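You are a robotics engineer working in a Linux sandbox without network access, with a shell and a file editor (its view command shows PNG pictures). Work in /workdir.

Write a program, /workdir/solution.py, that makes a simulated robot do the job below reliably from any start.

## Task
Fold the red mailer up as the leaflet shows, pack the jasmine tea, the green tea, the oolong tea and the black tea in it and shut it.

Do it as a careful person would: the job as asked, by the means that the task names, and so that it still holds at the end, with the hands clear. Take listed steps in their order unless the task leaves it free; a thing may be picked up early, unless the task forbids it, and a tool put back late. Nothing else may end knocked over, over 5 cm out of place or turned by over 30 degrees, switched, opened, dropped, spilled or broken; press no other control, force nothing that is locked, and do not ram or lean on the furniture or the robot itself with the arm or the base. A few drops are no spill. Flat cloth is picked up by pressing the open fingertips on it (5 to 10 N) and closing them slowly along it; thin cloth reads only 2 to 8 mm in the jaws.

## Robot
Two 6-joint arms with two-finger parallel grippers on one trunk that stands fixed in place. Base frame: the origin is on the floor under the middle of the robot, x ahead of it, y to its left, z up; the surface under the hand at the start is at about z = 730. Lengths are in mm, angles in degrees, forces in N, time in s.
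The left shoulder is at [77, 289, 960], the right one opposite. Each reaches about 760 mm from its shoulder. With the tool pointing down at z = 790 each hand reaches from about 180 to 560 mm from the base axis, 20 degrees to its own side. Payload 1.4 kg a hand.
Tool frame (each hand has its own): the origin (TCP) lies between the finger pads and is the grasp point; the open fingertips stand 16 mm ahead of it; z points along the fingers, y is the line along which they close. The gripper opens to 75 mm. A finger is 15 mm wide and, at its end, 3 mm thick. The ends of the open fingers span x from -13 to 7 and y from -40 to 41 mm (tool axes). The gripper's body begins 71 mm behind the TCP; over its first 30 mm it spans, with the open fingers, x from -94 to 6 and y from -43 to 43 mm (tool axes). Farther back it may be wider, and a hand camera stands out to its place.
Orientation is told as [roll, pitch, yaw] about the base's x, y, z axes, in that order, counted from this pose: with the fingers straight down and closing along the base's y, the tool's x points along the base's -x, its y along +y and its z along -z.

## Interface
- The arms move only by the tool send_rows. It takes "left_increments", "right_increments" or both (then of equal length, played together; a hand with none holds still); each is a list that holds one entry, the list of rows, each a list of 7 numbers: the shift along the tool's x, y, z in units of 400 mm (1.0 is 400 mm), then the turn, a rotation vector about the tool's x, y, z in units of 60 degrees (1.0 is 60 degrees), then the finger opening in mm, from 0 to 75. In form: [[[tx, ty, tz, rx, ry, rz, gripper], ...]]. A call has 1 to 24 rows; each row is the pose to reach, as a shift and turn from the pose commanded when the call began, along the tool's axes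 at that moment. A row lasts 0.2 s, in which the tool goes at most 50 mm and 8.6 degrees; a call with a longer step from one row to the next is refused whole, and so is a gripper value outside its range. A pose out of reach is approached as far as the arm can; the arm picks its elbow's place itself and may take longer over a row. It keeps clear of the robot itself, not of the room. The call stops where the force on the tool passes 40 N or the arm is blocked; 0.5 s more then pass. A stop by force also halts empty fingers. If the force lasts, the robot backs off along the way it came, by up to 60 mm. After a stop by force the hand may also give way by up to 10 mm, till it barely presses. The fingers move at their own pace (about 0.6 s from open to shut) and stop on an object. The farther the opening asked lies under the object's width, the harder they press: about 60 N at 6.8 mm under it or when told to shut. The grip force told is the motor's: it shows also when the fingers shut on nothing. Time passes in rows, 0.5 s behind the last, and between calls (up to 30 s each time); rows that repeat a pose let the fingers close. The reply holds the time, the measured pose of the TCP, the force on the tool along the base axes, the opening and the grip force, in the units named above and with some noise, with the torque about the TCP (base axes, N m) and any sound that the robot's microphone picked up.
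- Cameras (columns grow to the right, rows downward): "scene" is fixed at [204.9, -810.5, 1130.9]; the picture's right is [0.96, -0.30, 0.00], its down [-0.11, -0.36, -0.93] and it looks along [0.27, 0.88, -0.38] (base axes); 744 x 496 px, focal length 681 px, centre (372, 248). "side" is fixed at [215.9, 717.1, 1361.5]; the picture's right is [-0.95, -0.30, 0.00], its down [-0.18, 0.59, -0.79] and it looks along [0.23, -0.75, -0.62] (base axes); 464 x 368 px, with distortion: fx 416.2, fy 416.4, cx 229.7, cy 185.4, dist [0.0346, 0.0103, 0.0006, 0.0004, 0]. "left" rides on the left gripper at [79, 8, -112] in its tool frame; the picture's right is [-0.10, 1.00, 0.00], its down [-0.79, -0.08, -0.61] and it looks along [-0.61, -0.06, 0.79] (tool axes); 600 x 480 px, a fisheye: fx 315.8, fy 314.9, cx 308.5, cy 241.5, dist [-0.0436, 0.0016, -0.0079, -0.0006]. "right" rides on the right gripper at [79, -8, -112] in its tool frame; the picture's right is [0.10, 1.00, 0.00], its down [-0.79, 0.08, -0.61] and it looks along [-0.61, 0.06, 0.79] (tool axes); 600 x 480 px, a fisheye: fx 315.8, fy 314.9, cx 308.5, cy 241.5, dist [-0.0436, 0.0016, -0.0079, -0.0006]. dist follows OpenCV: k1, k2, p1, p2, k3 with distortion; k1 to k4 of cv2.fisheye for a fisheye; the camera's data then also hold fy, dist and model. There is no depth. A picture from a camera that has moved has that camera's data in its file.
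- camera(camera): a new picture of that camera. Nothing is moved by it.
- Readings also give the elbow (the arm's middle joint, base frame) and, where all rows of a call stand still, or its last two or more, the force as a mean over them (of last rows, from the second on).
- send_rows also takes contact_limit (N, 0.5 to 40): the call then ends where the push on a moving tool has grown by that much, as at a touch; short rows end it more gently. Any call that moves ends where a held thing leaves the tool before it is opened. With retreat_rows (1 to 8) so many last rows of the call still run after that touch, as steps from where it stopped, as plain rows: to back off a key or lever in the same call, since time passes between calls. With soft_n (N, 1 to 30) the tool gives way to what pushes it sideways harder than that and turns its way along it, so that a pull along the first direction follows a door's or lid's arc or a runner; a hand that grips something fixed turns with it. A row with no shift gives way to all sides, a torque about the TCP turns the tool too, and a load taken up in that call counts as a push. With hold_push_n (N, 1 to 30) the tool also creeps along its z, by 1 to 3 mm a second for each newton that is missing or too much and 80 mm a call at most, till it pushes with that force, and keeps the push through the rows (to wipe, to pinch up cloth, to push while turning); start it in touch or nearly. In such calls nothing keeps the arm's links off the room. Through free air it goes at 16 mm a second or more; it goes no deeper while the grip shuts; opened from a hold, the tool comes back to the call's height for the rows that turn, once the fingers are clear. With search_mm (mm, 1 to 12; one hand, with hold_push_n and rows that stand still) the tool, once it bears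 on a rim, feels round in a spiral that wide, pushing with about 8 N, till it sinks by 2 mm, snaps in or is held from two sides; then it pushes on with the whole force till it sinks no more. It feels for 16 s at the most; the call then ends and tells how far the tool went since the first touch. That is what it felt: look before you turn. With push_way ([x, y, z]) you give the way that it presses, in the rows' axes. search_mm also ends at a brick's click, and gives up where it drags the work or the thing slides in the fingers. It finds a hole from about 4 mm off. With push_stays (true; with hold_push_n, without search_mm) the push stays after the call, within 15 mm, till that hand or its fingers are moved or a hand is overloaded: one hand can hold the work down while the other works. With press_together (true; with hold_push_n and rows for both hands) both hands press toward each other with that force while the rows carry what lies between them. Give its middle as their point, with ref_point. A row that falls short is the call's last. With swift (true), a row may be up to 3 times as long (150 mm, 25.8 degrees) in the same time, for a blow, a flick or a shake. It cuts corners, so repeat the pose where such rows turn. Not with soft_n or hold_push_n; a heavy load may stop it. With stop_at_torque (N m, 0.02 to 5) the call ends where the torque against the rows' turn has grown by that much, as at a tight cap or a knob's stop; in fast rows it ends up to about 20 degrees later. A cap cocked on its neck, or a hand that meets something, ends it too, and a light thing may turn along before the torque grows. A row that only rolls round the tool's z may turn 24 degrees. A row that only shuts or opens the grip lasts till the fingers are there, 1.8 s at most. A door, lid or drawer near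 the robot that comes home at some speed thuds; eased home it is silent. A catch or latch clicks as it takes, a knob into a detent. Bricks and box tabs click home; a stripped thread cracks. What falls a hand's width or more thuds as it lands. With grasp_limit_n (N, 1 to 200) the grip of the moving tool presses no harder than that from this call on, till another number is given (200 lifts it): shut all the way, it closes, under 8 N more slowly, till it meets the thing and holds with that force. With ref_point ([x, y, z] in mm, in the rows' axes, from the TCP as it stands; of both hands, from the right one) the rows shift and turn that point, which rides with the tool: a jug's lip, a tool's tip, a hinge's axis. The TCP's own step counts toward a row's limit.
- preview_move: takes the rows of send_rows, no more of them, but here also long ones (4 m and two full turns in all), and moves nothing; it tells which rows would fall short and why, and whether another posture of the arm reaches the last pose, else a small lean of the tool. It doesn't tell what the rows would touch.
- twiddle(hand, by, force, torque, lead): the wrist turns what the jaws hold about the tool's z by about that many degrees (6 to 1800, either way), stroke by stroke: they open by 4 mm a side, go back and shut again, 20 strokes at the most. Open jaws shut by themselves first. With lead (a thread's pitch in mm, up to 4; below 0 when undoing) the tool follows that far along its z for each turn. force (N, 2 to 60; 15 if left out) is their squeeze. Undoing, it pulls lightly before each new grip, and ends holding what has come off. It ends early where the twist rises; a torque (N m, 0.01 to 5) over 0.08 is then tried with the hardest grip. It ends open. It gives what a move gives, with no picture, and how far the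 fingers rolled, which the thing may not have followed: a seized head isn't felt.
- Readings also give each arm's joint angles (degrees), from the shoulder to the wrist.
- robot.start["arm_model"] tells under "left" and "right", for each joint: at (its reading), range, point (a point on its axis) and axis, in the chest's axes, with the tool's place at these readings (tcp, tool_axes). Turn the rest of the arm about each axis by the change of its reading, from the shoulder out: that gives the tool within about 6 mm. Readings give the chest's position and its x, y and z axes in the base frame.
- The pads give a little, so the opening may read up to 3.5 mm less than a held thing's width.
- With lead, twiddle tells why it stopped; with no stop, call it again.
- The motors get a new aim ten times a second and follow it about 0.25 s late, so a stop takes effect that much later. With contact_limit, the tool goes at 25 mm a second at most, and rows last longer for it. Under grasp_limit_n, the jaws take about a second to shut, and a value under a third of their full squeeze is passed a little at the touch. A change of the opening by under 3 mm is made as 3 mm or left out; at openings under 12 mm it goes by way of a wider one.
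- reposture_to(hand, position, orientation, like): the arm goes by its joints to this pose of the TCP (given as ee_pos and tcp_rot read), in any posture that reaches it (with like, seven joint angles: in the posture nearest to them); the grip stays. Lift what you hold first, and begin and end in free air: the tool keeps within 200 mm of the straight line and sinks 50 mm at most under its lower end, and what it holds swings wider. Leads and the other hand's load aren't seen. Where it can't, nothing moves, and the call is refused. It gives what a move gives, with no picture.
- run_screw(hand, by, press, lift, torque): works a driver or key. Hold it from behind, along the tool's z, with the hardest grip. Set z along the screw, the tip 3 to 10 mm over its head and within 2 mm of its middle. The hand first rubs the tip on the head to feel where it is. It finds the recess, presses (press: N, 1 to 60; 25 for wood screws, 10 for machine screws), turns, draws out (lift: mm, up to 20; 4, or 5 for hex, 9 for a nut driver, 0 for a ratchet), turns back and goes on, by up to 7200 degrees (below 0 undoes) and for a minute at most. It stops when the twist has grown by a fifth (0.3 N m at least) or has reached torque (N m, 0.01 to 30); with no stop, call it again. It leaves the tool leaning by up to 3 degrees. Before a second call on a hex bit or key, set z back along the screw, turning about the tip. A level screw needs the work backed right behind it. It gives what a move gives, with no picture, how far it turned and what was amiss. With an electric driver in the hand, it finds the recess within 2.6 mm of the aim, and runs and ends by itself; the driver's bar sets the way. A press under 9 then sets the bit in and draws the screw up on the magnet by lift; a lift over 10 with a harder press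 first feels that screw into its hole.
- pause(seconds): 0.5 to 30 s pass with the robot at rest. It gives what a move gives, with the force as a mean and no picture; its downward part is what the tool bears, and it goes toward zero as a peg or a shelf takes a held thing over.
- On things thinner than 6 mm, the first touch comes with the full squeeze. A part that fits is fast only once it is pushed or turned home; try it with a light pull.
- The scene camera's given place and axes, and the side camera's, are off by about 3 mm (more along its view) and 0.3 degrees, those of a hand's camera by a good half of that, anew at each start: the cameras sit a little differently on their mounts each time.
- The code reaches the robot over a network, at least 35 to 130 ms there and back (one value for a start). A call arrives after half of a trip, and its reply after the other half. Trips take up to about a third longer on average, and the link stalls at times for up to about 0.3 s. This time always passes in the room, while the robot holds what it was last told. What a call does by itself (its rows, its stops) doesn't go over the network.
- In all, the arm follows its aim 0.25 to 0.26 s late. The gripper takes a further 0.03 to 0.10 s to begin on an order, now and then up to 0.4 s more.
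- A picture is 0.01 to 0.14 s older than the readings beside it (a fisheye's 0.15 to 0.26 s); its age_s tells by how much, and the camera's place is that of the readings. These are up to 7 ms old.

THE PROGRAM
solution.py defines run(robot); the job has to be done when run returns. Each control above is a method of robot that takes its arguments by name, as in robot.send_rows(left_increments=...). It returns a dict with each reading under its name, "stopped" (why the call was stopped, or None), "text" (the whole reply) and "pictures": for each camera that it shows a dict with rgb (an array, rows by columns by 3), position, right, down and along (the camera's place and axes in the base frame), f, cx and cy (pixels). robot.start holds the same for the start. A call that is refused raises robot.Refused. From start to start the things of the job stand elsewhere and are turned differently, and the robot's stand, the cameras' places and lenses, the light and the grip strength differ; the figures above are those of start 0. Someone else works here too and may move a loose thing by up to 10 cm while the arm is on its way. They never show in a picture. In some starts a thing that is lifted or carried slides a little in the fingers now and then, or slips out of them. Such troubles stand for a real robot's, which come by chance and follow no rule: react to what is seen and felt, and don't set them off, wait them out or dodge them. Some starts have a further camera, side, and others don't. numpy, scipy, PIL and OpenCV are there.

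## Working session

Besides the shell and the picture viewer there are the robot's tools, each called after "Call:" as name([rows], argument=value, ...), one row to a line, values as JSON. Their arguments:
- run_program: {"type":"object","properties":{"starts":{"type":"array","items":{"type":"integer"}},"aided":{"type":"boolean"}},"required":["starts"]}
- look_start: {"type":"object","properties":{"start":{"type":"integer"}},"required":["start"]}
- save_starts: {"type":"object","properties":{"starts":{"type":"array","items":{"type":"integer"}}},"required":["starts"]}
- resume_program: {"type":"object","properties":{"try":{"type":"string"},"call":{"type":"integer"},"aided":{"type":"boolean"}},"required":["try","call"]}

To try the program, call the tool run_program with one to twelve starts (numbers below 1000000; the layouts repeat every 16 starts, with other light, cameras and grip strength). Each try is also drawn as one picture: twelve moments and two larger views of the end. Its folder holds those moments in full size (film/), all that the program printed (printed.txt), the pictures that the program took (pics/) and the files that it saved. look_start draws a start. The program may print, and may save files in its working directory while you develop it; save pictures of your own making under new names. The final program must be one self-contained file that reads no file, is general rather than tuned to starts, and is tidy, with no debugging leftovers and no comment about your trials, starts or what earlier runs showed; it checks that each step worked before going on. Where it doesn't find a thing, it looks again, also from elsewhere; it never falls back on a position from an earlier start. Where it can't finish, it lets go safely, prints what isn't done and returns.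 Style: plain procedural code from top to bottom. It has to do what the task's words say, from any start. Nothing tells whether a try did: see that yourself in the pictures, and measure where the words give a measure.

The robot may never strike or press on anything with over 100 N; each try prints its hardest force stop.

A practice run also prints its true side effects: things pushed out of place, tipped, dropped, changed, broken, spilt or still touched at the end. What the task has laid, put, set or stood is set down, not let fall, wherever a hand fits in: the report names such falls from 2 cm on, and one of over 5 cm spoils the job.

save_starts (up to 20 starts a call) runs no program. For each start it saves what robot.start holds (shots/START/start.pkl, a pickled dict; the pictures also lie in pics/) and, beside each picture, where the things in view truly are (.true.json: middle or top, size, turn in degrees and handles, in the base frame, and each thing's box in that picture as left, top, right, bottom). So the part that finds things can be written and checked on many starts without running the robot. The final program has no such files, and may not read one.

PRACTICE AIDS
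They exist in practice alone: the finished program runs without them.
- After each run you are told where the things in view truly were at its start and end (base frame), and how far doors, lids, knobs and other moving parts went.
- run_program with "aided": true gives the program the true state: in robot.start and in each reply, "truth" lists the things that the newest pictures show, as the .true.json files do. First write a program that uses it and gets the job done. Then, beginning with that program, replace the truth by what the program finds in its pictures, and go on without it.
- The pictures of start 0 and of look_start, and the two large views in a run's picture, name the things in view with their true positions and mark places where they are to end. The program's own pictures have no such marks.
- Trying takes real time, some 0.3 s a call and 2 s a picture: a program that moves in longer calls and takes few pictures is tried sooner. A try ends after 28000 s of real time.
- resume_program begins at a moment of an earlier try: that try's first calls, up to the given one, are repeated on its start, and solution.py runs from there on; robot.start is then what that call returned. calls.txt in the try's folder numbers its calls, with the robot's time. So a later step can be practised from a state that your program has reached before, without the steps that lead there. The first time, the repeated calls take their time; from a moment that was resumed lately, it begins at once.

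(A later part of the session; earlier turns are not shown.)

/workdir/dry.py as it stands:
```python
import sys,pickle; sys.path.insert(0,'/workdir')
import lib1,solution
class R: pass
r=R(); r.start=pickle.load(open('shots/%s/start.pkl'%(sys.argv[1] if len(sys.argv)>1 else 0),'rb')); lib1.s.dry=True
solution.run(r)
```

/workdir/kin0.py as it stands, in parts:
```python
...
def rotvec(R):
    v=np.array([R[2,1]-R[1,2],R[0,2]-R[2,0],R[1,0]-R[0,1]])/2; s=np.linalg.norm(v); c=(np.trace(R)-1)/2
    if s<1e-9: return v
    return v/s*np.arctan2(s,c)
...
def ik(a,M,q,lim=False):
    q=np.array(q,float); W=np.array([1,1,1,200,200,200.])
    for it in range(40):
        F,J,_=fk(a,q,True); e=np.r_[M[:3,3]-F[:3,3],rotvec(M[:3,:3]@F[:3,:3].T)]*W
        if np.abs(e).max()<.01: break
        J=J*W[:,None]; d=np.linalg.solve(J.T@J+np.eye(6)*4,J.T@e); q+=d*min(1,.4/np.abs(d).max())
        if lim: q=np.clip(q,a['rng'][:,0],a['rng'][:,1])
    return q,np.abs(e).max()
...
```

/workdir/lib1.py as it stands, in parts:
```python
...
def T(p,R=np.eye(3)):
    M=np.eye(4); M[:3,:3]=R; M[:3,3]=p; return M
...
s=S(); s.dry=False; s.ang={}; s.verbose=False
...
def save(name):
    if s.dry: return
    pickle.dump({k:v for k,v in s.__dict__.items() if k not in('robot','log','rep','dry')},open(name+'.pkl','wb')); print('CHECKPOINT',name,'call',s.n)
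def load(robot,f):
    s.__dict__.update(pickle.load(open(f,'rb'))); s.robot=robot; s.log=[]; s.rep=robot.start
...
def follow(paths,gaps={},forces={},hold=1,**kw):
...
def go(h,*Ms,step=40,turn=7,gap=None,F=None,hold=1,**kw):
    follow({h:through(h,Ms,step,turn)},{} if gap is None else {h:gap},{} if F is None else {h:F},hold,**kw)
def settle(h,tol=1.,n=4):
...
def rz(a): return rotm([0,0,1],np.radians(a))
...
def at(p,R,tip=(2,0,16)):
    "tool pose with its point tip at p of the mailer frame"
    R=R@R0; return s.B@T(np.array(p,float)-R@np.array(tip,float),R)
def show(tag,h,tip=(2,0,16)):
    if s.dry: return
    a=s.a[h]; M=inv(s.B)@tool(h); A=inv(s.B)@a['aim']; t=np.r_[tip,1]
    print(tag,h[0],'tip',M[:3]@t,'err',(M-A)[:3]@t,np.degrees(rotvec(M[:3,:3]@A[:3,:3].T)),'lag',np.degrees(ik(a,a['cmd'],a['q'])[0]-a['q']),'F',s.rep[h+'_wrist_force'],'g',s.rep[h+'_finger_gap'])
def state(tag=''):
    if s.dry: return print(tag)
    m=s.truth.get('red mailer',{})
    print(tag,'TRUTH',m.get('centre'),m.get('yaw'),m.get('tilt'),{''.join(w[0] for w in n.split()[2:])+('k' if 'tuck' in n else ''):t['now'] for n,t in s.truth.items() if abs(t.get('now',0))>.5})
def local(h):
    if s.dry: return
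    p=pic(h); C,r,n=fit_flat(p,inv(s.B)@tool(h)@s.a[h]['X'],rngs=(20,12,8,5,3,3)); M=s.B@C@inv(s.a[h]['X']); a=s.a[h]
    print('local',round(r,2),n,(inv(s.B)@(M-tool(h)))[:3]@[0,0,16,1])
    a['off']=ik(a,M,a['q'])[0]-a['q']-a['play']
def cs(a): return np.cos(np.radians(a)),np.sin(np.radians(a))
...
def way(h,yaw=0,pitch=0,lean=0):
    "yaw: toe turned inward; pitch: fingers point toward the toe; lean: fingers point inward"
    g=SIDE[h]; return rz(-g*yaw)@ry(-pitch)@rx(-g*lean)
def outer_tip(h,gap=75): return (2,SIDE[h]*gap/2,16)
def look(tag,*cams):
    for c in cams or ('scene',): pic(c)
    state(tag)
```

View /workdir/tmp/m.png

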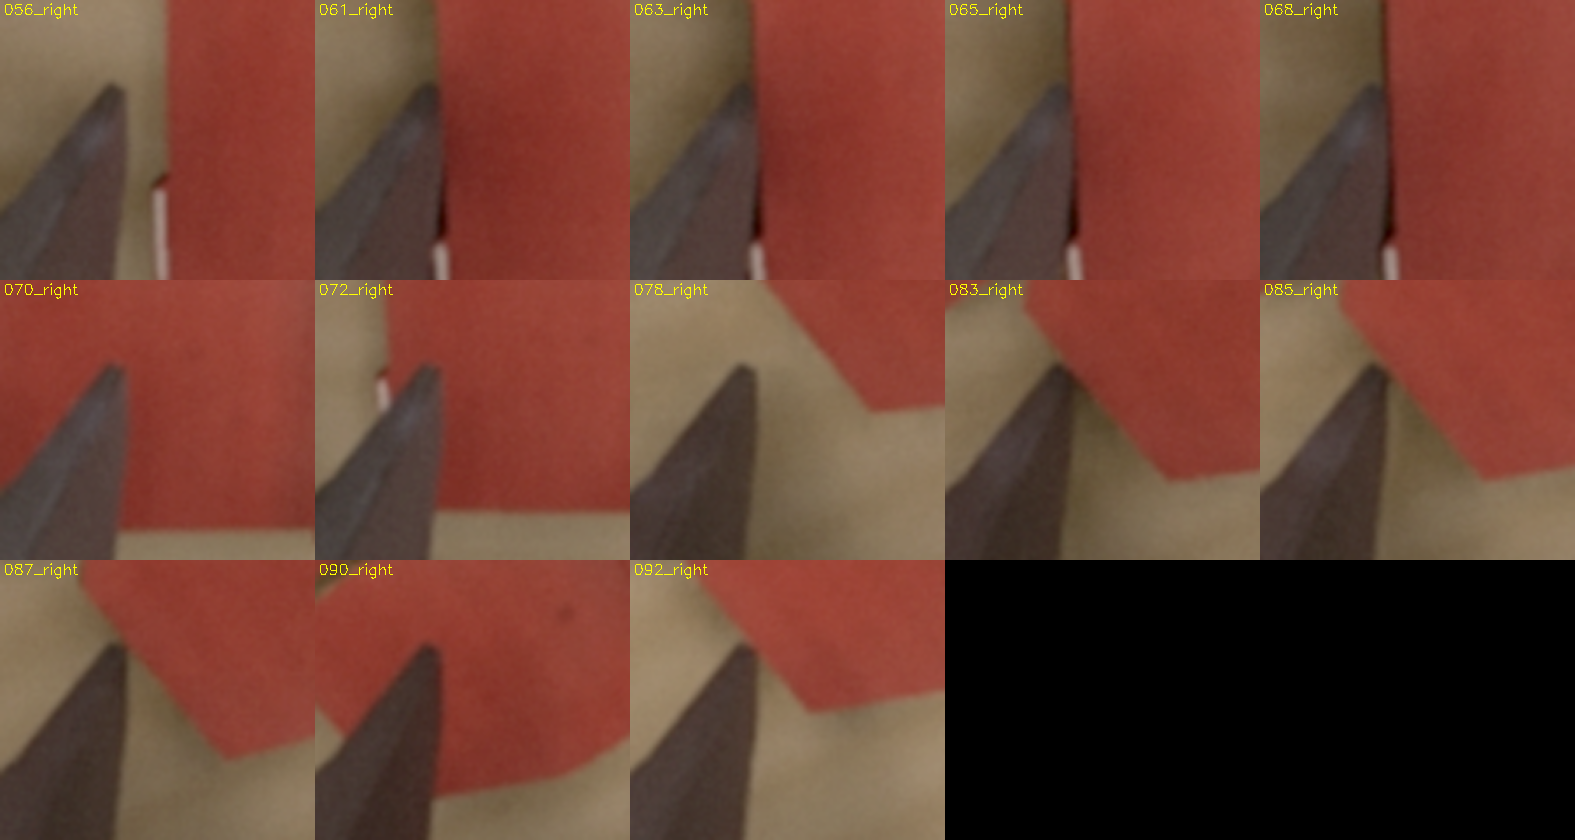

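```bash
cd /workdir; cat > solution.py <<'E'
import sys,os; sys.path.insert(0,'/workdir')
from lib1 import *
def run(robot):
    load(robot,'/workdir/runs/007_start0/c1.pkl'); L,R='left','right'
    go(L,at([0,50,25],rz(-20)),F=[0,0,0]); go(L,at([0,50,25],way(L,70,20)),gap=75,hold=3); settle(L)
    go(L,at([0,50,2],way(L,70,20)),step=5,hold=1);go(L,s.a[L]['aim'],F=[0,0,-20],hold=2)
    t=outer_tip(R)
    W=way(R,0,0,10)
    go(R,at([0,-220,40],W,t),hold=2)
    go(R,at([0,-220,6],W,t),step=10,hold=3); settle(R); local(R)
    go(R,at([0,-218,0],W,t),step=3,hold=2,F=[0,0,-1])
    go(R,at([0,-213,0],W,t),step=2,hold=3,F=[0,4,-1])
    arc=lambda a,r=60:at([0,-153.3-r*cs(a)[0],r*cs(a)[1]+min(a,30)*.2],way(R,0,0,10-a*.6),t)
    for a in (15,25,35,45,55):
        go(R,arc(a),step=2,hold=1,F=[0,3*cs(a)[0],-3*cs(a)[1]]);show(a,R,t); look(a,R)
    go(R,arc(55,80),F=[0,0,0],step=3); look('released',R)
    # side edge of the inner wall
    W=way(R,90,0,-10); t=(2,37.5,16)
    go(R,at([-60,-220,70],W,t),at([-60,-200,30],W,t),hold=2)
    go(R,at([-60,-200,6],W,t),step=10,hold=3); settle(R); local(R)
    go(R,at([-57,-200,0],W,t),step=3,hold=2,F=[0,0,-1])
    go(R,at([-51,-200,0],W,t),step=2,hold=3,F=[3,0,-1]);show('in',R,t); look('in',R)
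    arc=lambda a,r=108:at([-51,-92-r*cs(a)[0]+a*a*.002,r*cs(a)[1]],W,t)
    for a in (10,20,30,40):
        go(R,arc(a),step=3,hold=1,F=[2.5,0,0]);show(a,R,t); look(a,R)
    go(R,s.a[R]['aim']@T([0,0,0]),F=[0,0,0]);go(R,at([-65,-230,90],W,t)); look('released',R,'scene')
    go(R,at([-65,-260,120],way(R),t))
    # drag
    for f in (8,4):
        A=s.a[L]['aim']; go(L,A,F=[0,0,-f])
        go(L,T([-30,0,0])@A,step=5,hold=2); show('drag',L); look('x-30')
        go(L,T([-30,30,0])@A,step=5,hold=2); show('drag',L); look('y+30')
        go(L,T([-30,30,0])@A@T([0,0,0]),step=5,hold=2)
        P=T(A[:3,3]); go(L,T([-30,30,0])@P@T([0,0,0],rz(15))@inv(P)@A,turn=3,hold=2); show('drag',L); look('turn15')
        go(L,A,step=5,turn=3,hold=2); show('drag',L); look('back')
E
python3 dry.py | grep -E "marg (-|[0-9] )|clear (-|[0-9] |1[0-9] )"
```

```text
(no output)
```

Call:
resume_program(try="007_start0", call=32, aided=true)

```text
start 0: the program ran to its end; ended at 117 s after 71 calls; force stops 0; side effects: present is still touched; picture: runs/015_start0/film.png
truly, at the start (base frame, mm): red mailer middle [413.0, -2.0, 731.0], turned -88.0 degrees; jasmine tea middle [325.0, 313.0, 740.0], turned -120.0 degrees; red mailer inside top [417.0, -2.0, 732.0], turned -88.0 degrees; green tea middle [300.0, -216.0, 740.0], turned 145.0 degrees; oolong tea middle [523.0, 220.0, 740.0], turned 164.0 degrees; black tea middle [454.0, -304.0, 740.0], turned 18.0 degrees; red mailer right inner wall middle [420.0, -187.0, 731.0], turned to 0.0 degrees (shut 90.0, open 0.0); red mailer right front ear middle [333.0, -119.0, 731.0], turned to -0.0 degrees (shut 90.0, open 0.0); red mailer right wall top middle [419.0, -155.0, 731.0], turned to 0.0 degrees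 (shut 90.0, open 0.0); red mailer right outer wall middle [418.0, -123.0, 731.0], turned to -0.0 degrees (shut 90.0, open 0.0); red mailer left front ear middle [325.0, 109.0, 731.0], turned to -0.0 degrees (shut 90.0, open 0.0); red mailer left outer wall middle [408.0, 119.0, 731.0], turned to -0.0 degrees (shut 90.0, open 0.0); red mailer front wall middle [328.0, -5.0, 731.0], turned to 0.0 degrees (shut 90.0, open 0.0); red mailer left wall top middle [407.0, 151.0, 731.0], turned to 0.0 degrees (shut 90.0, open 0.0); red mailer left inner wall middle [406.0, 183.0, 731.0], turned to 0.0 degrees (shut 90.0, open 0.0); red mailer right back ear middle [501.0, -113.0, 731.0], turned to 0.0 degrees (shut 90.0, open 0.0)
truly, at the end (base frame, mm): red mailer middle [405.0, -1.0, 731.0], turned -88.0 degrees; jasmine tea middle [325.0, 313.0, 740.0], turned -120.0 degrees; red mailer inside top [409.0, 0.0, 732.0], turned -88.0 degrees; green tea middle [300.0, -216.0, 740.0], turned 145.0 degrees; oolong tea middle [523.0, 220.0, 740.0], turned 164.0 degrees; black tea middle [454.0, -304.0, 740.0], turned 18.0 degrees; red mailer left outer wall middle [400.0, 121.0, 731.0], turned to 0.0 degrees (shut 90.0, open 0.0); red mailer left front ear middle [316.0, 110.0, 731.0], turned to 0.0 degrees (shut 90.0, open 0.0); red mailer left wall top middle [399.0, 153.0, 731.0], turned to -0.0 degrees (shut 90.0, open 0.0); red mailer front wall middle [320.0, -4.0, 731.0], turned to 0.0 degrees (shut 90.0, open 0.0); red mailer left back ear middle [484.0, 117.0, 731.0], turned to 0.0 degrees (shut 90.0, open 0.0); red mailer left inner wall middle [397.0, 184.0, 731.0], turned to -0.0 degrees (shut 90.0, open 0.0); red mailer back wall middle [491.0, 3.0, 731.0],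 turned to 0.0 degrees (shut 90.0, open 0.0); red mailer right inner wall middle [413.0, -186.0, 732.0], turned to 1.0 degrees (shut 90.0, open 0.0); red mailer left lid wing middle [572.0, 110.0, 731.0], turned to 0.0 degrees (shut 90.0, open 0.0); red mailer right outer wall middle [410.0, -122.0, 731.0], turned to 0.0 degrees (shut 90.0, open 0.0)
truly, parts that move: red mailer right inner wall turns from 90 (shut) to 0 (open) degrees: 0 at the start, 0 to 2.4 on the way, 1 at the end; red mailer right front ear turns from 90 (shut) to 0 (open) degrees: -0 at the start, -0 to -0 on the way, 0 at the end; red mailer right wall top turns from 90 (shut) to 0 (open) degrees: 0 at the start, 0 to 2.7 on the way, 1.1 at the end; red mailer right outer wall turns from 90 (shut) to 0 (open) degrees: -0 at the start, -0 to 4.4 on the way, 0 at the end; red mailer left front ear turns from 90 (shut) to 0 (open) degrees: -0 at the start, -0 to -0 on the way, 0 at the end; red mailer left outer wall turns from 90 (shut) to 0 (open) degrees: -0 at the start, -0 to -0 on the way, 0 at the end; red mailer front wall turns from 90 (shut) to 0 (open) degrees: 0 at the start, 0 to 0 on the way, 0 at the end; red mailer left wall top turns from 90 (shut) to 0 (open) degrees: 0 at the start, 0 to 0 on the way, -0 at the end
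  1.4 -1.5] F [-8.6, -1.7, 1.6] g 75.0
in TRUTH [413.0, -2.0, 731.0] -88.0 0 {}
10 r tip [ -36.8 -195.3   22.3] err [14.2  2.8  3.6] [ 0.5 -2.8 -0.1] lag [ 0.3 -1.4 -1.  -0.4  1.1  0.3] F [0.5, 0.0, -3.2] g 75.0
10 TRUTH [413.0, -2.0, 731.0] -88.0 0 {'riw': 1.0, 'rwt': 1.1}
20 r tip [ -31.8 -190.1   39.6] err [19.2  2.6  2.7] [ 0.8 -3.9  0.2] lag [ 0.6 -1.4 -1.2  1.2  1.   0.9] F [0.6, -0.5, -3.0] g 75.0
20 TRUTH [413.0, -2.0, 731.0] -88.0 0 {'riw': 1.0, 'rwt': 1.1}
30 r tip [ -33.1 -181.5   55.9] err [17.9  2.2  1.9] [ 0.6 -3.6  0.1] lag [ 0.5 -1.6 -1.1  0.9  0.9  0.8] F [0.3, -1.3, -4.1] g 75.0
30 TRUTH [413.0, -2.0, 731.0] -88.0 0 {'riw': 1.0, 'rwt': 1.1}
40 r tip [ -34.1 -169.6   71.1] err [16.9  1.9  1.7] [ 0.6 -3.6  0.2] lag [ 0.5 -1.4 -1.4  1.2  0.8  0.9] F [0.7, -0.8, -4.1] g 75.0
40 TRUTH [413.0, -2.0, 731.0] -88.0 0 {'riw': 1.0, 'rwt': 1.1}
released TRUTH [413.0, -2.0, 731.0] -88.0 0 {'riw': 1.0, 'rwt': 1.1}
drag l tip [-10.5  52.    6.8] err [19.4  1.   4.8] [-0.6 -3.7  1.3] lag [ 1.3  1.2  2.3  3.5 -0.7  1. ] F [7.3, -1.0, 4.9] g 74.2
x-30 TRUTH [409.0, -3.0, 731.0] -88.0 0 {'riw': 1.0, 'rwt': 1.1}
drag l tip [-20.6  65.5   4.5] err [  8.4 -15.5   2.5] [-3.6 -1.8 -0.3] lag [-0.6  0.7  2.1  4.6  1.4 -1.3] F [5.0, -4.8, 3.2] g 74.5
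y+30 TRUTH [400.0, 6.0, 731.0] -88.0 0 {'riw': 1.0, 'rwt': 1.1}
drag l tip [-22.9  75.3   4. ] err [ 5.2 -6.1  2. ] [-1.4 -1.1 -0.8] lag [0.4 0.8 2.2 2.5 1.7 1.4] F [2.9, -0.9, 6.2] g 74.5
turn15 TRUTH [401.0, 8.0, 731.0] -87.0 0 {'riw': 1.0, 'rwt': 1.1}
drag l tip [-26.2  79.    3.7] err [-26.2  29.    1.7] [7.  5.  2.6] lag [ 0.2  4.6  0.  -6.  -3.6 -2.9] F [-10.3, 5.5, 17.9] g 74.2
back TRUTH [401.0, 8.0, 731.0] -87.0 0 {'riw': 1.0, 'rwt': 1.1}
drag l tip [-29.2  69.3   5.3] err [ 0.8 18.3  3.3] [ 3.2 -0.   1.5] lag [ 1.3  0.8  1.  -2.5 -1.6  0.9] F [5.6, 1.8, 7.6] g 74.2
x-30 TRUTH [400.0, 2.0, 731.0] -87.0 0 {'riw': 1.0, 'rwt': 1.1}
drag l tip [-28.2  69.4   4.6] err [  0.7 -11.6   2.6] [-2.2 -0.5 -0.8] lag [-0.9 -0.1  1.5  1.6  1.  -1. ] F [3.3, -5.0, 2.4] g 74.5
y+30 TRUTH [400.0, 1.0, 731.0] -87.0 0 {'riw': 1.0, 'rwt': 1.1}
drag l tip [-24.2  72.1   4.7] err [ 3.9 -9.4  2.7] [-1.9 -1.2 -1.1] lag [ 0.  -0.   1.3  2.1  1.9  1.2] F [4.7, -3.4, 2.7] g 74.5
turn15 TRUTH [400.0, 3.0, 731.0] -86.0 0 {'riw': 1.0, 'rwt': 1.1}
drag l tip [-20.1  71.1   4.2] err [-20.1  21.1   2.2] [5.  3.8 1.5] lag [ 0.2  3.5 -0.7 -4.7 -2.7 -2. ] F [-7.8, 6.3, 11.8] g 74.2
back TRUTH [405.0, -1.0, 731.0] -88.0 0 {'riw': 1.0, 'rwt': 1.1}
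```

```bash
cd /workdir; head -16 runs/015_start0/printed.txt
```

```text
local 0.19 205 [1.4 3.1 2.9]
15 r tip [  -1.5 -208.6   15.3] err [-1.5  2.7 -3.2] [ 0.9  0.3 -0.2] lag [ 1.1 -1.5 -1.4  0.1 -0.9  1.3] F [-0.9, -3.3, -2.6] g 75.0
15 TRUTH [413.0, -2.0, 731.0] -88.0 0 {'riw': 2.4, 'rwt': 2.7, 'row': 4.4}
25 r tip [  -1.6 -201.5   27.5] err [-1.6  6.1 -2.9] [ 0.8  0.  -0. ] lag [ 0.6  1.4 -1.3 -0.1 -0.9  0.9] F [-5.7, -3.5, 0.2] g 75.0
25 TRUTH [413.0, -2.0, 731.0] -88.0 0 {}
35 r tip [   1.6 -189.    33.9] err [ 1.6 13.5 -6.5] [ 2.9 -0.8 -0.3] lag [ 0.4  1.7 -1.5  1.2  0.9  0.7] F [-6.8, -4.0, 1.5] g 75.0
35 TRUTH [413.0, -2.0, 731.0] -88.0 0 {}
45 r tip [   0.8 -183.7   40.3] err [ 0.8 12.  -8.1] [ 2.6 -0.5 -0.3] lag [ 0.4  1.5 -1.3  0.8  0.9  0.9] F [-7.0, -4.8, 1.6] g 75.0
45 TRUTH [413.0, -2.0, 731.0] -88.0 0 {}
55 r tip [   1.5 -177.3   44.5] err [  1.5  10.5 -10.6] [ 2.7 -0.8 -0.6] lag [ 0.5  1.6 -1.4  1.2  1.   0.9] F [-6.8, -5.4, 1.8] g 75.0
55 TRUTH [413.0, -2.0, 731.0] -88.0 0 {}
released TRUTH [413.0, -2.0, 731.0] -88.0 0 {}
local 0.16 147 [-3.3 -4.4 -3.1]
in r tip [ -51.8 -200.4   -2.3] err [-0.8 -0.4 -2.3] [-0.2  0.2  0. ] lag [-0.8  0.7 -1.6 -2.6  1.4 -1.5] F [-8.6, -1.7, 1.6] g 75.0
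in TRUTH [413.0, -2.0, 731.0] -88.0 0 {}
10 r tip [ -36.8 -195.3   22.3] err [14.2  2.8  3.6] [ 0.5 -2.8 -0.1] lag [ 0.3 -1.4 -1.  -0.4  1.1  0.3] F [0.5, 0.0, -3.2] g 75.0
```

```bash
cd /workdir; cat > solution.py <<'E'
import sys,os; sys.path.insert(0,'/workdir')
from lib1 import *
def run(robot):
    load(robot,'/workdir/runs/007_start0/c1.pkl'); L,R='left','right'
    go(L,at([0,60,25],rz(-20)),F=[0,0,0]); go(L,at([0,60,25],way(L,70,20)),gap=75,hold=3); settle(L)
    go(L,at([0,60,2],way(L,70,20)),step=5,hold=1);go(L,s.a[L]['aim'],F=[0,0,-15],hold=2)
    def flatten(W,t):
        go(R,at([0,-235,80],W,t),at([0,-160,100],W,t),F=[0,0,0]);go(R,at([0,-190,2],W,t),step=15,hold=2); go(R,at([0,-220,30],W,t)); look('flat',R)
    for lean,gap in((0,0),(-10,0),(10,75)):
        W=way(R,0,0,lean); t=(2,3,16) if gap==0 else outer_tip(R)
        go(R,at([0,-220,40],W,t),hold=3,gap=gap)
        go(R,at([0,-220,6],W,t),step=10,hold=3); settle(R); local(R)
        go(R,at([0,-218,0],W,t),step=3,hold=2,F=[0,0,-1])
        go(R,at([0,-213,0],W,t),step=2,hold=3,F=[0,4,-1]); show('in',R,t)
        arc=lambda a,r=60:at([0,-153.3-r*cs(a)[0],r*cs(a)[1]+min(a,30)*.2],way(R,0,0,lean+(min(a*1.5,40) if gap else 0)),t)
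        for a in (10,20,30,45,60):
            go(R,arc(a),step=2,turn=3,hold=1,F=[0,3*cs(a)[0],-3*cs(a)[1]*(gap==0)]);show(a,R,t); look(a,R)
        go(R,arc(55,85),F=[0,0,0],step=3); look('released',R)
        if lean!=10: flatten(W,t)
E
python3 dry.py | grep -E "marg (-|[0-9] )|clear (-|[0-9] |1[0-9] )"
```

```text
(no output)
```

Call:
resume_program(try="007_start0", call=32, aided=true)

```text
start 0: the program ran to its end; ended at 130 s after 77 calls; force stops 0; side effects: present is still touched; picture: runs/016_start0/film.png
truly, at the start (base frame, mm): red mailer middle [413.0, -2.0, 731.0], turned -88.0 degrees; jasmine tea middle [325.0, 313.0, 740.0], turned -120.0 degrees; red mailer inside top [417.0, -2.0, 732.0], turned -88.0 degrees; green tea middle [300.0, -216.0, 740.0], turned 145.0 degrees; oolong tea middle [523.0, 220.0, 740.0], turned 164.0 degrees; black tea middle [454.0, -304.0, 740.0], turned 18.0 degrees; red mailer right inner wall middle [420.0, -187.0, 731.0], turned to 0.0 degrees (shut 90.0, open 0.0); red mailer right front ear middle [333.0, -119.0, 731.0], turned to -0.0 degrees (shut 90.0, open 0.0); red mailer right wall top middle [419.0, -155.0, 731.0], turned to 0.0 degrees (shut 90.0, open 0.0); red mailer right outer wall middle [418.0, -123.0, 731.0], turned to -0.0 degrees (shut 90.0, open 0.0); red mailer left front ear middle [325.0, 109.0, 731.0], turned to -0.0 degrees (shut 90.0, open 0.0); red mailer left outer wall middle [408.0, 119.0, 731.0], turned to -0.0 degrees (shut 90.0, open 0.0); red mailer front wall middle [328.0, -5.0, 731.0], turned to 0.0 degrees (shut 90.0, open 0.0); red mailer left wall top middle [407.0, 151.0, 731.0], turned to 0.0 degrees (shut 90.0, open 0.0); red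 mailer left inner wall middle [406.0, 183.0, 731.0], turned to 0.0 degrees (shut 90.0, open 0.0); red mailer right back ear middle [501.0, -113.0, 731.0], turned to 0.0 degrees (shut 90.0, open 0.0)
truly, at the end (base frame, mm): red mailer middle [413.0, -1.0, 731.0], turned -88.0 degrees; jasmine tea middle [325.0, 313.0, 740.0], turned -120.0 degrees; red mailer inside top [417.0, -1.0, 732.0], turned -88.0 degrees; green tea middle [300.0, -216.0, 740.0], turned 145.0 degrees; oolong tea middle [523.0, 220.0, 740.0], turned 164.0 degrees; black tea middle [454.0, -304.0, 740.0], turned 18.0 degrees; red mailer left outer wall middle [408.0, 120.0, 731.0], turned to 0.0 degrees (shut 90.0, open 0.0); red mailer left wall top middle [407.0, 152.0, 731.0], turned to -0.0 degrees (shut 90.0, open 0.0); red mailer left front ear middle [324.0, 109.0, 731.0], turned to 0.0 degrees (shut 90.0, open 0.0); red mailer left back ear middle [492.0, 116.0, 731.0], turned to 0.0 degrees (shut 90.0, open 0.0); red mailer front wall middle [328.0, -5.0, 731.0], turned to 0.0 degrees (shut 90.0, open 0.0); red mailer right inner wall middle [420.0, -186.0, 732.0], turned to 0.9 degrees (shut 90.0, open 0.0); red mailer back wall middle [499.0, 2.0, 731.0], turned to 0.0 degrees (shut 90.0, open 0.0); red mailer right wall top middle [419.0, -155.0, 731.0], turned to 0.7 degrees (shut 90.0, open 0.0); red mailer left inner wall middle [405.0, 184.0, 731.0], turned to -0.0 degrees (shut 90.0, open 0.0); red mailer right outer wall middle [418.0, -123.0, 731.0], turned to -0.0 degrees (shut 90.0, open 0.0)
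truly, parts that move: red mailer right inner wall turns from 90 (shut) to 0 (open) degrees: 0 at the start, 0 to 3.8 on the way, 0.9 at the end; red mailer right front ear turns from 90 (shut) to 0 (open) degrees: -0 at the start, -0 to -0 on the way, 0 at the end; red mailer right wall top turns from 90 (shut) to 0 (open) degrees: 0 at the start, 0 to 4.1 on the way, 0.7 at the end; red mailer right outer wall turns from 90 (shut) to 0 (open) degrees: -0 at the start, -0 to 5.7 on the way, -0 at the end; red mailer left front ear turns from 90 (shut) to 0 (open) degrees: -0 at the start, -0 to -0 on the way, 0 at the end; red mailer left outer wall turns from 90 (shut) to 0 (open) degrees: -0 at the start, -0 to -0 on the way, 0 at the end; red mailer front wall turns from 90 (shut) to 0 (open) degrees: 0 at the start, 0 to 0 on the way, 0 at the end; red mailer left wall top turns from 90 (shut) to 0 (open) degrees: 0 at the start, 0 to 0 on the way, -0 at the end
-88.0 0 {}
released TRUTH [412.0, -1.0, 731.0] -88.0 0 {}
flat TRUTH [412.0, -1.0, 731.0] -88.0 0 {}
local 0.16 146 [-0.6 -1.3  0.2]
in r tip [  -0.2 -210.2   -2.4] err [-0.2  2.8 -2.4] [ 0.5  0.  -0. ] lag [ 1.2  1.1 -1.1 -0.6 -2.3  1.6] F [-6.0, -6.6, 1.4] g 0.0
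10 r tip [  -0.1 -210.1    7.3] err [-0.1  2.3 -5.2] [ 0.5  0.1 -0. ] lag [ 1.  -2.  -1.1  0.4 -1.4  1.4] F [0.3, -2.6, -3.8] g 0.0
10 TRUTH [413.0, -1.0, 731.0] -88.0 0 {'riw': 1.2, 'rwt': 1.3, 'row': 2.6}
20 r tip [  -0.4 -208.2   18. ] err [-0.4  1.5 -6.5] [ 0.3  0.3 -0.3] lag [ 1.1 -2.2 -0.9  0.1 -1.5  1.2] F [0.8, -3.9, -3.1] g 0.0
20 TRUTH [413.0, -1.0, 731.0] -88.0 0 {'riw': 3.8, 'rwt': 4.1, 'row': 4.8}
30 r tip [  -1.1 -198.7   29.5] err [-1.1  6.5 -6.5] [ 0.7  0.1 -0.1] lag [ 0.5 -1.8 -1.1  0.3 -0.8  0.8] F [-0.3, -1.4, -4.1] g 0.0
30 TRUTH [413.0, -1.0, 731.0] -88.0 0 {}
45 r tip [   0.  -189.8   39.7] err [ 0.   5.9 -8.7] [ 0.9 -0.2 -0.2] lag [ 0.5 -1.7 -1.3  0.9 -0.3  0.8] F [0.0, -1.2, -3.4] g 0.0
45 TRUTH [413.0, -1.0, 731.0] -88.0 0 {}
60 r tip [   0.9 -178.8   50.1] err [ 0.9  4.5 -7.8] [ 0.9 -0.2 -0.4] lag [ 0.6 -1.5 -1.1  0.9  0.2  0.7] F [-0.2, -1.3, -3.1] g 0.0
60 TRUTH [413.0, -1.0, 731.0] -88.0 0 {}
released TRUTH [413.0, -1.0, 731.0] -88.0 0 {}
flat TRUTH [413.0, -1.0, 731.0] -88.0 0 {}
local 0.2 199 [-1.6  0.2  0.6]
in r tip [  -0.1 -210.9   -1.4] err [-0.1  2.1 -1.4] [-0.3  0.   0. ] lag [ 1.   1.2 -0.8 -2.  -2.7  1.3] F [-4.0, -4.0, 3.6] g 75.0
10 r tip [  -1.  -210.8    8. ] err [-1.   1.6 -4.4] [-0.5  0.3  0.2] lag [-0.  -2.   0.8  0.9 -3.8 -0.3] F [5.1, 0.1, -3.4] g 75.0
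10 TRUTH [413.0, -1.0, 731.0] -88.0 0 {'riw': 0.9, 'rwt': 1.2, 'row': 2.6}
20 r tip [  -0.3 -199.6   26.9] err [-0.3 10.   2.4] [1.4 0.4 0.3] lag [-0.5  1.2 -0.6  0.7 -1.4 -0.9] F [-4.3, 1.9, 1.4] g 75.0
20 TRUTH [413.0, -1.0, 731.0] -88.0 0 {'riw': 0.9, 'rwt': 0.7}
30 r tip [  -2.4 -196.3   37.8] err [-2.4  9.   1.8] [1.  0.4 0.3] lag [-0.6  1.5 -1.4  1.4 -1.4 -1.1] F [-6.8, 2.9, 2.6] g 75.0
30 TRUTH [413.0, -1.0, 731.0] -88.0 0 {'riw': 0.9, 'rwt': 0.7}
45 r tip [  -3.8 -189.7   47.7] err [-3.8  6.  -0.7] [1.3 1.  0.3] lag [ 0.5 -2.   1.   0.3 -0.9  1.1] F [5.2, -3.5, -3.6] g 75.0
45 TRUTH [413.0, -1.0, 731.0] -88.0 0 {'riw': 0.9, 'rwt': 0.7}
60 r tip [  -3.1 -179.5   56.4] err [-3.1  3.8 -1.6] [1.1 1.  0.1] lag [ 0.6 -2.1  1.1 -1.2 -0.6  1. ] F [6.9, -3.1, -2.7] g 75.0
60 TRUTH [413.0, -1.0, 731.0] -88.0 0 {'riw': 0.9, 'rwt': 0.7}
released TRUTH [413.0, -1.0, 731.0] -88.0 0 {'riw': 0.9, 'rwt': 0.7}
```

```bash
cd /workdir; cut -c1-110 $(ls -d runs/* | tail -1)/printed.txt | sed 's/TRUTH.*0 {/{/' | head -30
```

```text
local 0.17 160 [3.7 3.  1.7]
in r tip [  -0.7 -209.7   -2.2] err [-0.7  3.3 -2.2] [0.3 0.  0.2] lag [ 1.1  1.2 -1.1 -0.1 -2.5  1.6] F [-4.3
10 r tip [  -0.3 -209.3    8.5] err [-0.3  3.  -3.9] [ 0.3  0.  -0.2] lag [ 0.9 -1.8 -1.1  0.5 -1.5  1. ] F [0
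10 {'riw': 1.3, 'rwt': 1.5, 'row': 2.8}
20 r tip [  -0.4 -208.2   18.3] err [-0.4  1.5 -6.2] [ 0.3 -0.1 -0.2] lag [ 1.  -1.8 -1.5  1.  -1.4  1.2] F [-
20 {'riw': 2.9, 'rwt': 3.3, 'row': 5.7}
30 r tip [   0.  -198.6   29.8] err [ 0.   6.7 -6.2] [0.7 0.2 0.1] lag [ 0.4 -2.1 -0.7  0.5 -0.7  0.9] F [-0.9
30 {}
45 r tip [  -1.3 -191.5   39.7] err [-1.3  4.2 -8.8] [ 0.7  0.3 -0.3] lag [ 0.7 -1.9 -1.2  0.9 -0.2  0.7] F [-
45 {}
60 r tip [  -1.  -180.    49.5] err [-1.   3.3 -8.4] [ 0.7  0.2 -0.2] lag [ 0.6 -1.6 -1.3  1.1  0.3  0.8] F [0
60 {}
released {}
flat {}
local 0.16 146 [-0.6 -1.3  0.2]
in r tip [  -0.2 -210.2   -2.4] err [-0.2  2.8 -2.4] [ 0.5  0.  -0. ] lag [ 1.2  1.1 -1.1 -0.6 -2.3  1.6] F [-
10 r tip [  -0.1 -210.1    7.3] err [-0.1  2.3 -5.2] [ 0.5  0.1 -0. ] lag [ 1.  -2.  -1.1  0.4 -1.4  1.4] F [0
10 {'riw': 1.2, 'rwt': 1.3, 'row': 2.6}
20 r tip [  -0.4 -208.2   18. ] err [-0.4  1.5 -6.5] [ 0.3  0.3 -0.3] lag [ 1.1 -2.2 -0.9  0.1 -1.5  1.2] F [0
20 {'riw': 3.8, 'rwt': 4.1, 'row': 4.8}
30 r tip [  -1.1 -198.7   29.5] err [-1.1  6.5 -6.5] [ 0.7  0.1 -0.1] lag [ 0.5 -1.8 -1.1  0.3 -0.8  0.8] F [-
30 {}
45 r tip [   0.  -189.8   39.7] err [ 0.   5.9 -8.7] [ 0.9 -0.2 -0.2] lag [ 0.5 -1.7 -1.3  0.9 -0.3  0.8] F [0
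45 {}
60 r tip [   0.9 -178.8   50.1] err [ 0.9  4.5 -7.8] [ 0.9 -0.2 -0.4] lag [ 0.6 -1.5 -1.1  0.9  0.2  0.7] F [-
60 {}
released {}
flat {}
local 0.2 199 [-1.6  0.2  0.6]
in r tip [  -0.1 -210.9   -1.4] err [-0.1  2.1 -1.4] [-0.3  0.   0. ] lag [ 1.   1.2 -0.8 -2.  -2.7  1.3] F [-
```

```bash
cd /workdir; python3 - <<'E'
t=open('lib1.py').read()
t=t.replace("print(tag,'TRUTH',m.get('centre'),m.get('yaw'),m.get('tilt'),","print(tag,'T',*(m.get('centre') or [0,0,0])[:2],m.get('yaw'),m.get('tilt') or '',")
t=t.replace("    print(tag,h[0],'tip',M[:3]@t,'err',(M-A)[:3]@t,np.degrees(rotvec(M[:3,:3]@A[:3,:3].T)),'lag',np.degrees(ik(a,a['cmd'],a['q'])[0]-a['q']),'F',s.rep[h+'_wrist_force'],'g',s.rep[h+'_finger_gap'])",
"    print(tag,h[0],'tip',M[:3]@t,'err',(M-A)[:3]@t,np.degrees(rotvec(M[:3,:3]@A[:3,:3].T)).round(),'F',s.rep[h+'_wrist_force'],'g',s.rep[h+'_finger_gap'],*(['lag',np.degrees(ik(a,a['cmd'],a['q'])[0]-a['q'])] if s.verbose else []))")
open('lib1.py','w').write(t)
E
cat > solution.py <<'E'
import sys,os; sys.path.insert(0,'/workdir')
from lib1 import *
def run(robot):
    load(robot,'/workdir/runs/007_start0/c1.pkl'); L,R='left','right'
    go(L,at([0,60,25],rz(-20)),F=[0,0,0]); go(L,at([0,60,25],way(L,70,20)),gap=75,hold=3); settle(L)
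    go(L,at([0,60,2],way(L,70,20)),step=5,hold=1);go(L,s.a[L]['aim'],F=[0,0,-20],hold=2)
    def flatten(W,t):
        go(R,at([0,-255,90],W,t),at([0,-160,120],W,t),F=[0,0,0]);go(R,at([0,-160,60],W,t),at([0,-190,2],W,t),step=15,hold=2); go(R,at([0,-220,30],W,t)); look('flat',R)
    for lean,gap,f,st in((-8,0,3,10),(-8,0,8,3),(-8,0,8,10),(8,75,8,3),(8,75,5,10)):
        W=way(R,0,0,lean); t=(2,3,16) if gap==0 else outer_tip(R)
        go(R,at([0,-220,30],W,t),hold=3,gap=gap)
        go(R,at([0,-220,6],W,t),step=10,hold=3); local(R)
        go(R,at([0,-218,0],W,t),step=3,hold=2,F=[0,0,-1])
        go(R,at([0,-213,0],W,t),step=2,hold=3,F=[0,f,-1]); show((lean,gap,f,st),R,t)
        arc=lambda a,r=75:at([0,-213+r-r*cs(a)[0],r*cs(a)[1]+min(a,30)*.2],W,t)
        A=np.arange(st,46,st*.75)
        follow({R:[arc(a) for a in A]},forces={R:[[0,f*cs(a)[0],-f*cs(a)[1]] for a in A]},hold=0);show('top',R,t); look('top',R)
        go(R,arc(55,75)@T([0,-25,0]),F=[0,0,0],step=10); look('released',R)
        flatten(W,t)
E
python3 dry.py | grep -E "marg (-|[0-9] )|clear (-|[0-9] |1[0-9] )"
```

```text
(no output)
```

Call:
resume_program(try="007_start0", call=32, aided=true)

```text
start 0: the program ran to its end; ended at 124 s after 70 calls; force stops 0; side effects: present is still touched; picture: runs/017_start0/film.png
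truly, at the start (base frame, mm): red mailer middle [413.0, -2.0, 731.0], turned -88.0 degrees; jasmine tea middle [325.0, 313.0, 740.0], turned -120.0 degrees; red mailer inside top [417.0, -2.0, 732.0], turned -88.0 degrees; green tea middle [300.0, -216.0, 740.0], turned 145.0 degrees; oolong tea middle [523.0, 220.0, 740.0], turned 164.0 degrees; black tea middle [454.0, -304.0, 740.0], turned 18.0 degrees; red mailer right inner wall middle [420.0, -187.0, 731.0], turned to 0.0 degrees (shut 90.0, open 0.0); red mailer right front ear middle [333.0, -119.0, 731.0], turned to -0.0 degrees (shut 90.0, open 0.0); red mailer right wall top middle [419.0, -155.0, 731.0], turned to 0.0 degrees (shut 90.0, open 0.0); red mailer right outer wall middle [418.0, -123.0, 731.0], turned to -0.0 degrees (shut 90.0, open 0.0); red mailer left front ear middle [325.0, 109.0, 731.0], turned to -0.0 degrees (shut 90.0, open 0.0); red mailer left outer wall middle [408.0, 119.0, 731.0], turned to -0.0 degrees (shut 90.0, open 0.0); red mailer front wall middle [328.0, -5.0, 731.0], turned to 0.0 degrees (shut 90.0, open 0.0); red mailer left wall top middle [407.0, 151.0, 731.0], turned to 0.0 degrees (shut 90.0, open 0.0); red mailer left inner wall middle [406.0, 183.0, 731.0], turned to 0.0 degrees (shut 90.0, open 0.0); red mailer right back ear middle [501.0, -113.0, 731.0], turned to 0.0 degrees (shut 90.0, open 0.0)
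truly, at the end (base frame, mm): red mailer middle [413.0, -1.0, 731.0], turned -88.0 degrees; jasmine tea middle [325.0, 313.0, 740.0], turned -120.0 degrees; red mailer inside top [417.0, -1.0, 732.0], turned -88.0 degrees; green tea middle [300.0, -216.0, 740.0], turned 145.0 degrees; oolong tea middle [523.0, 220.0, 740.0], turned 164.0 degrees; black tea middle [454.0, -304.0, 740.0], turned 18.0 degrees; red mailer right inner wall middle [420.0, -185.0, 738.0], turned to 11.9 degrees (shut 90.0, open 0.0); red mailer right wall top middle [419.0, -155.0, 731.0], turned to 1.8 degrees (shut 90.0, open 0.0); red mailer left outer wall middle [408.0, 120.0, 731.0], turned to 0.0 degrees (shut 90.0, open 0.0); red mailer right outer wall middle [417.0, -123.0, 731.0], turned to -0.0 degrees (shut 90.0, open 0.0); red mailer left wall top middle [407.0, 152.0, 731.0], turned to -0.0 degrees (shut 90.0, open 0.0); red mailer left front ear middle [324.0, 110.0, 731.0], turned to 0.0 degrees (shut 90.0, open 0.0); red mailer left back ear middle [492.0, 116.0, 731.0], turned to 0.0 degrees (shut 90.0, open 0.0); red mailer front wall middle [328.0, -4.0, 731.0], turned to 0.0 degrees (shut 90.0, open 0.0); red mailer back wall middle [498.0, 2.0, 731.0], turned to 0.0 degrees (shut 90.0, open 0.0); red mailer right back ear middle [501.0, -112.0, 731.0], turned to 0.0 degrees (shut 90.0, open 0.0)
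truly, parts that move: red mailer right inner wall turns from 90 (shut) to 0 (open) degrees: 0 at the start, 0 to 44.4 on the way, 11.9 at the end; red mailer right front ear turns from 90 (shut) to 0 (open) degrees: -0 at the start, -0 to -0 on the way, 0 at the end; red mailer right wall top turns from 90 (shut) to 0 (open) degrees: 0 at the start, -1.8 to 16.5 on the way, 1.8 at the end; red mailer right outer wall turns from 90 (shut) to 0 (open) degrees: -0 at the start, -0 to 7.8 on the way, -0 at the end; red mailer left front ear turns from 90 (shut) to 0 (open) degrees: -0 at the start, -0 to -0 on the way, 0 at the end; red mailer left outer wall turns from 90 (shut) to 0 (open) degrees: -0 at the start, -0 to -0 on the way, 0 at the end; red mailer front wall turns from 90 (shut) to 0 (open) degrees: 0 at the start, 0 to 0 on the way, 0 at the end; red mailer left wall top turns from 90 (shut) to 0 (open) degrees: 0 at the start, 0 to 0 on the way, -0 at the end
local 0.18 154 [3.5 2.  3.3]
(-8, 0, 3, 10) r tip [  -2.4 -210.6   -1. ] err [-2.4  2.4 -1. ] [0. 0. 0.] F [-5.3, -5.5, 2.9] g 0.0
top r tip [   3.  -188.9   46.9] err [ 3.   6.5 -7.3] [ 1. -1. -0.] F [0.2, -1.8, -3.6] g 0.0
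top T 412.0 -1.0 -88.0  {}
released T 412.0 -1.0 -88.0  {}
flat T 412.0 -1.0 -88.0  {}
local 0.16 148 [ 0.1 -0.4  0.4]
(-8, 0, 8, 3) r tip [  -3.2 -208.5   -0.6] err [-3.2  4.5 -0.6] [ 1.  1. -0.] F [-7.1, -10.0, 2.5] g 0.0
top r tip [   1.1 -161.1   45. ] err [  1.1  29.3 -14.8] [ 6. -0. -0.] F [-0.9, -1.2, -3.2] g 0.0
top T 412.0 -1.0 -88.0  {'riw': 4.2}
released T 412.0 -1.0 -88.0  {'riw': 4.2}
flat T 412.0 -1.0 -88.0  {'riw': 3.9}
local 0.12 147 [-0.7  0.5 -0.6]
(-8, 0, 8, 10) r tip [   2.2 -209.2   -1.3] err [ 2.2  3.8 -1.3] [ 1. -1.  0.] F [-6.3, -10.2, 2.0] g 0.0
top r tip [   2.9 -189.4   43.1] err [  2.9   6.1 -11.1] [ 1. -1.  0.] F [0.0, -4.5, -1.9] g 0.0
top T 412.0 -1.0 -88.0  {'riw': 34.4, 'rwt': 16.5}
released T 412.0 -1.0 -88.0  {'riw': 12.5, 'rwt': 1.9}
flat T 412.0 -1.0 -88.0  {'riw': 9.3, 'rwt': 0.7}
local 0.13 180 [-0.9  0.1 -0.3]
(8, 75, 8, 3) r tip [   2.1 -206.5   -0.9] err [ 2.1  6.5 -0.9] [ 1. -1.  0.] F [-5.6, -9.1, 2.7] g 75.0
top r tip [   2.  -177.    45.5] err [  2.   13.3 -14.2] [ 2. -0.  0.] F [0.5, -2.9, -3.1] g 75.0
top T 413.0 -1.0 -88.0  {'riw': 44.4, 'rwt': 16.5, 'row': 2.9}
released T 413.0 -1.0 -88.0  {'riw': 18.3, 'rwt': 3.3}
flat T 413.0 -1.0 -88.0  {'riw': 12.8, 'rwt': 1.8}
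local 0.16 171 [-0.2 -0.3  0.3]
(8, 75, 5, 10) r tip [  -1.  -206.6   -0.7] err [-1.   6.4 -0.7] [1. 0. 0.] F [-7.5, -6.3, 3.3] g 75.0
top r tip [  -0.8 -184.7   44.3] err [-0.8 10.8 -9.9] [2. 0. 0.] F [-0.4, -2.3, -3.2] g 75.0
top T 413.0 -1.0 -88.0  {'riw': 34.6, 'rwt': 12.3, 'row': 7.8}
released T 413.0 -1.0 -88.0  {'riw': 17.4, 'rwt': 3.3}
flat T 413.0 -1.0 -88.0  {'riw': 11.9, 'rwt': 1.8}
```

```bash
cd /workdir
cat > steps.py <<'E'
from lib1 import *
L,R='left','right'
def hold(h,p,W,gap,f=20):
    go(h,at([p[0],p[1],25],W),gap=gap,hold=2); go(h,at([p[0],p[1],2],W),step=8,hold=1); go(h,s.a[h]['aim'],F=[0,0,-f],hold=2)
def unhold(h,up=60):
    go(h,T([0,0,10])@s.a[h]['aim'],F=[0,0,0],hold=0); go(h,T([0,0,up])@s.a[h]['aim'])
def stroke(h,edge,d,r,W,t,f=7,top=45,loc=True):
    "edge: point of the free edge; d: inward direction"
    e=np.r_[edge,0.]; d=np.r_[d,0.]; z=np.array([0,0,1.]); D=s.B[:3,:3]@d
    go(h,at(e-8*d+6*z,W,t),step=15,hold=2)
    if loc: local(h)
    go(h,at(e-6*d,W,t),step=3,hold=2,F=[0,0,-1])
    go(h,at(e,W,t),step=3,hold=3,F=f*D-z)
    A=np.arange(9,top+1,9)
    follow({h:[at(e+d*r*(1-cs(a)[0])+z*(r*cs(a)[1]+min(a,30)*.2),W,t) for a in A]},forces={h:[f*(D*cs(a)[0]-z*cs(a)[1]) for a in A]},hold=0)
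    go(h,at(e-d*15+z*r*cs(top)[1],W,t),F=[0,0,0],step=15)
E
cat > solution.py <<'E'
import sys,os; sys.path.insert(0,'/workdir')
from steps import *
def run(robot):
    load(robot,'/workdir/runs/007_start0/c1.pkl')
    go(L,at([0,60,25],rz(-20)),F=[0,0,0]); hold(L,(-22,60),way(L,70,20),45)
    W=way(R,0,0,-8); t=(2,3,16)
    go(R,at([85,-150,40],W,t),gap=0,hold=2)
    stroke(R,(85,-141.3),(0,1),52,W,t); look('stroke',R)
    t=(7,0,16); P=lambda u,v,w,lean=50:at([u,v,w],way(R,0,0,lean),t)
    go(R,P(95,-160,30),hold=1);go(R,P(95,-155,3),step=10,hold=2); local(R); go(R,P(95,-150,2),step=10,hold=2); look('entry','scene')
    save('c2')
    go(R,P(95,-138,3),P(95,-125,10),P(95,-100,22),step=8,hold=2); look('under',R,'scene');show('',R,t)
    go(R,P(90,-97,28,70),step=8,hold=2); look('lean',R,'scene');show('',R,t)
    go(R,P(84,-75,30,70),step=8,hold=2); look('in',R,'scene');show('',R,t)
    arc=lambda a,lean:P(56+44*cs(a)[0],-75,44*cs(a)[1],lean)
    go(R,*[arc(a,70) for a in (55,65,75)],step=8,hold=2); look('75',R,'scene');show('',R,t)
    go(R,*[arc(a,65) for a in (85,95,100)],step=8,hold=2); look('100',R,'scene');show('',R,t)
    save('c3')
    go(R,*[arc(a,65) for a in (85,70,55)],P(100,-160,35,55),step=15,hold=2); look('released',R,'scene')
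E
python3 dry.py
```

```text
    ['left'] marg 30 clear 93 [33. 57. 68. 55. 90. 15.] {'plat': 150, 'tab': 42}
    ['left'] marg 36 clear 61 [ 35.  37. 105.  21.  79. -31.] {'plat': 141, 'tab': 40}
    ['left'] marg 67 clear 63 [ 35.  41. 106.  17.  79. -31.] {'plat': 155, 'tab': 17, 'floor': -1}
    ['left'] marg 66 clear 64 [ 35.  41. 106.  17.  79. -31.] {'floor': -1, 'plat': 155, 'tab': 17}
    ['right'] marg 13 clear 88 [19. 73. 33. 76. 98. 17.] {'plat': 113, 'tab': 56}
    ['right'] marg 17 clear 102 [19. 75. 37. 70. 98. 17.] {'plat': 190, 'tab': 22}
    ['right'] marg 20 clear 98 [19. 76. 37. 70. 98. 18.] {'plat': 188, 'tab': 16}
    ['right'] marg 20 clear 93 [20. 77. 34. 71. 98. 18.] {'bearR': -1, 'plat': 184, 'tab': 16}Traceback (most recent call last):
  File "/workdir/dry.py", line 5, in <module>
    solution.run(r)
    ~~~~~~~~~~~~^^^
  File "/workdir/solution.py", line 8, in run
    stroke(R,(85,-141.3),(0,1),52,W,t); look('stroke',R)
    ~~~~~~^^^^^^^^^^^^^^^^^^^^^^^^^^^^
  File "/workdir/steps.py", line 15, in stroke
    follow({h:[at(e+d*r*(1-cs(a)[0])+z*(r*cs(a)[1]+min(a,30)*.2),W,t) for a in A]},forces={h:[f*(D*cs(a)[0]-z*cs(a)[1]) for a in A]},hold=0)
    ~~~~~~^^^^^^^^^^^^^^^^^^^^^^^^^^^^^^^^^^^^^^^^^^^^^^^^^^^^^^^^^^^^^^^^^^^^^^^^^^^^^^^^^^^^^^^^^^^^^^^^^^^^^^^^^^^^^^^^^^^^^^^^^^^^^^^^^^
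  File "/workdir/lib1.py", line 75, in follow
    if e>.5: raise RuntimeError(f'{h} no IK {M[:3,3]}')
             ^^^^^^^^^^^^^^^^^^^^^^^^^^^^^^^^^^^^^^^^^^
RuntimeError: right no IK [ 508.9 -130.3  789. ]
```

```bash
cd /workdir; sed -i 's/W=way(R,0,0,-8); t=(2,3,16)/W=way(R,0,15,-8); t=(5,3,16.5)/' solution.py; python3 dry.py | tail -22
```

```text
    ['right'] marg 49 clear 93 [ 21.  56.  75.  38. 102.  19.] {'plat': 203, 'tab': 22}
    ['right'] marg 53 clear 90 [ 21.  56.  75.  37. 102.  19.] {'plat': 203, 'tab': 16}
    ['right'] marg 52 clear 84 [ 22.  57.  74.  38. 103.  19.] {'bearR': -1, 'plat': 203, 'tab': 16}
    ['right'] marg 45 clear 83 [ 23.  54.  69.  46. 103.  21.] {'plat': 203, 'tab': 26}
    ['right'] marg 47 clear 91 [ 20.  52.  74.  42. 102.  18.] {'plat': 205, 'tab': 53}
stroke
    ['right'] marg 27 clear 122 [-0. 76. 45. 62. 40. -3.] {'plat': 199, 'tab': 36}
    ['right'] marg 30 clear 185 [ 0. 79. 45. 58. 40. -2.] {'plat': 191, 'tab': 9}
    ['right'] marg 34 clear 187 [ 1. 79. 46. 57. 40. -1.] {'plat': 192, 'tab': 8}
entry
    ['right'] marg 35 clear 139 [ 7. 74. 52. 49. 40.  7.] {'bearR': -1, 'plat': 193, 'tab': 9}
under
    ['right'] marg 15 clear 132 [ 3. 79. 52. 45. 20.  4.] {'plat': 190, 'tab': 15}
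lean
    ['right'] marg 15 clear 112 [ 6. 75. 60. 34. 20. 11.] {'plat': 194, 'tab': 16}
in
    ['right'] marg 17 clear 98 [ 6. 69. 70. 30. 20. 12.] {'plat': 204, 'tab': 23}
75
    ['right'] marg 20 clear 92 [ 7. 63. 78. 28. 25. 12.] {'plat': 203, 'tab': 35}
100
    ['right'] marg 20 clear 95 [-1. 80. 37. 67. 35. -5.] {'plat': 188, 'tab': 32}
released
```

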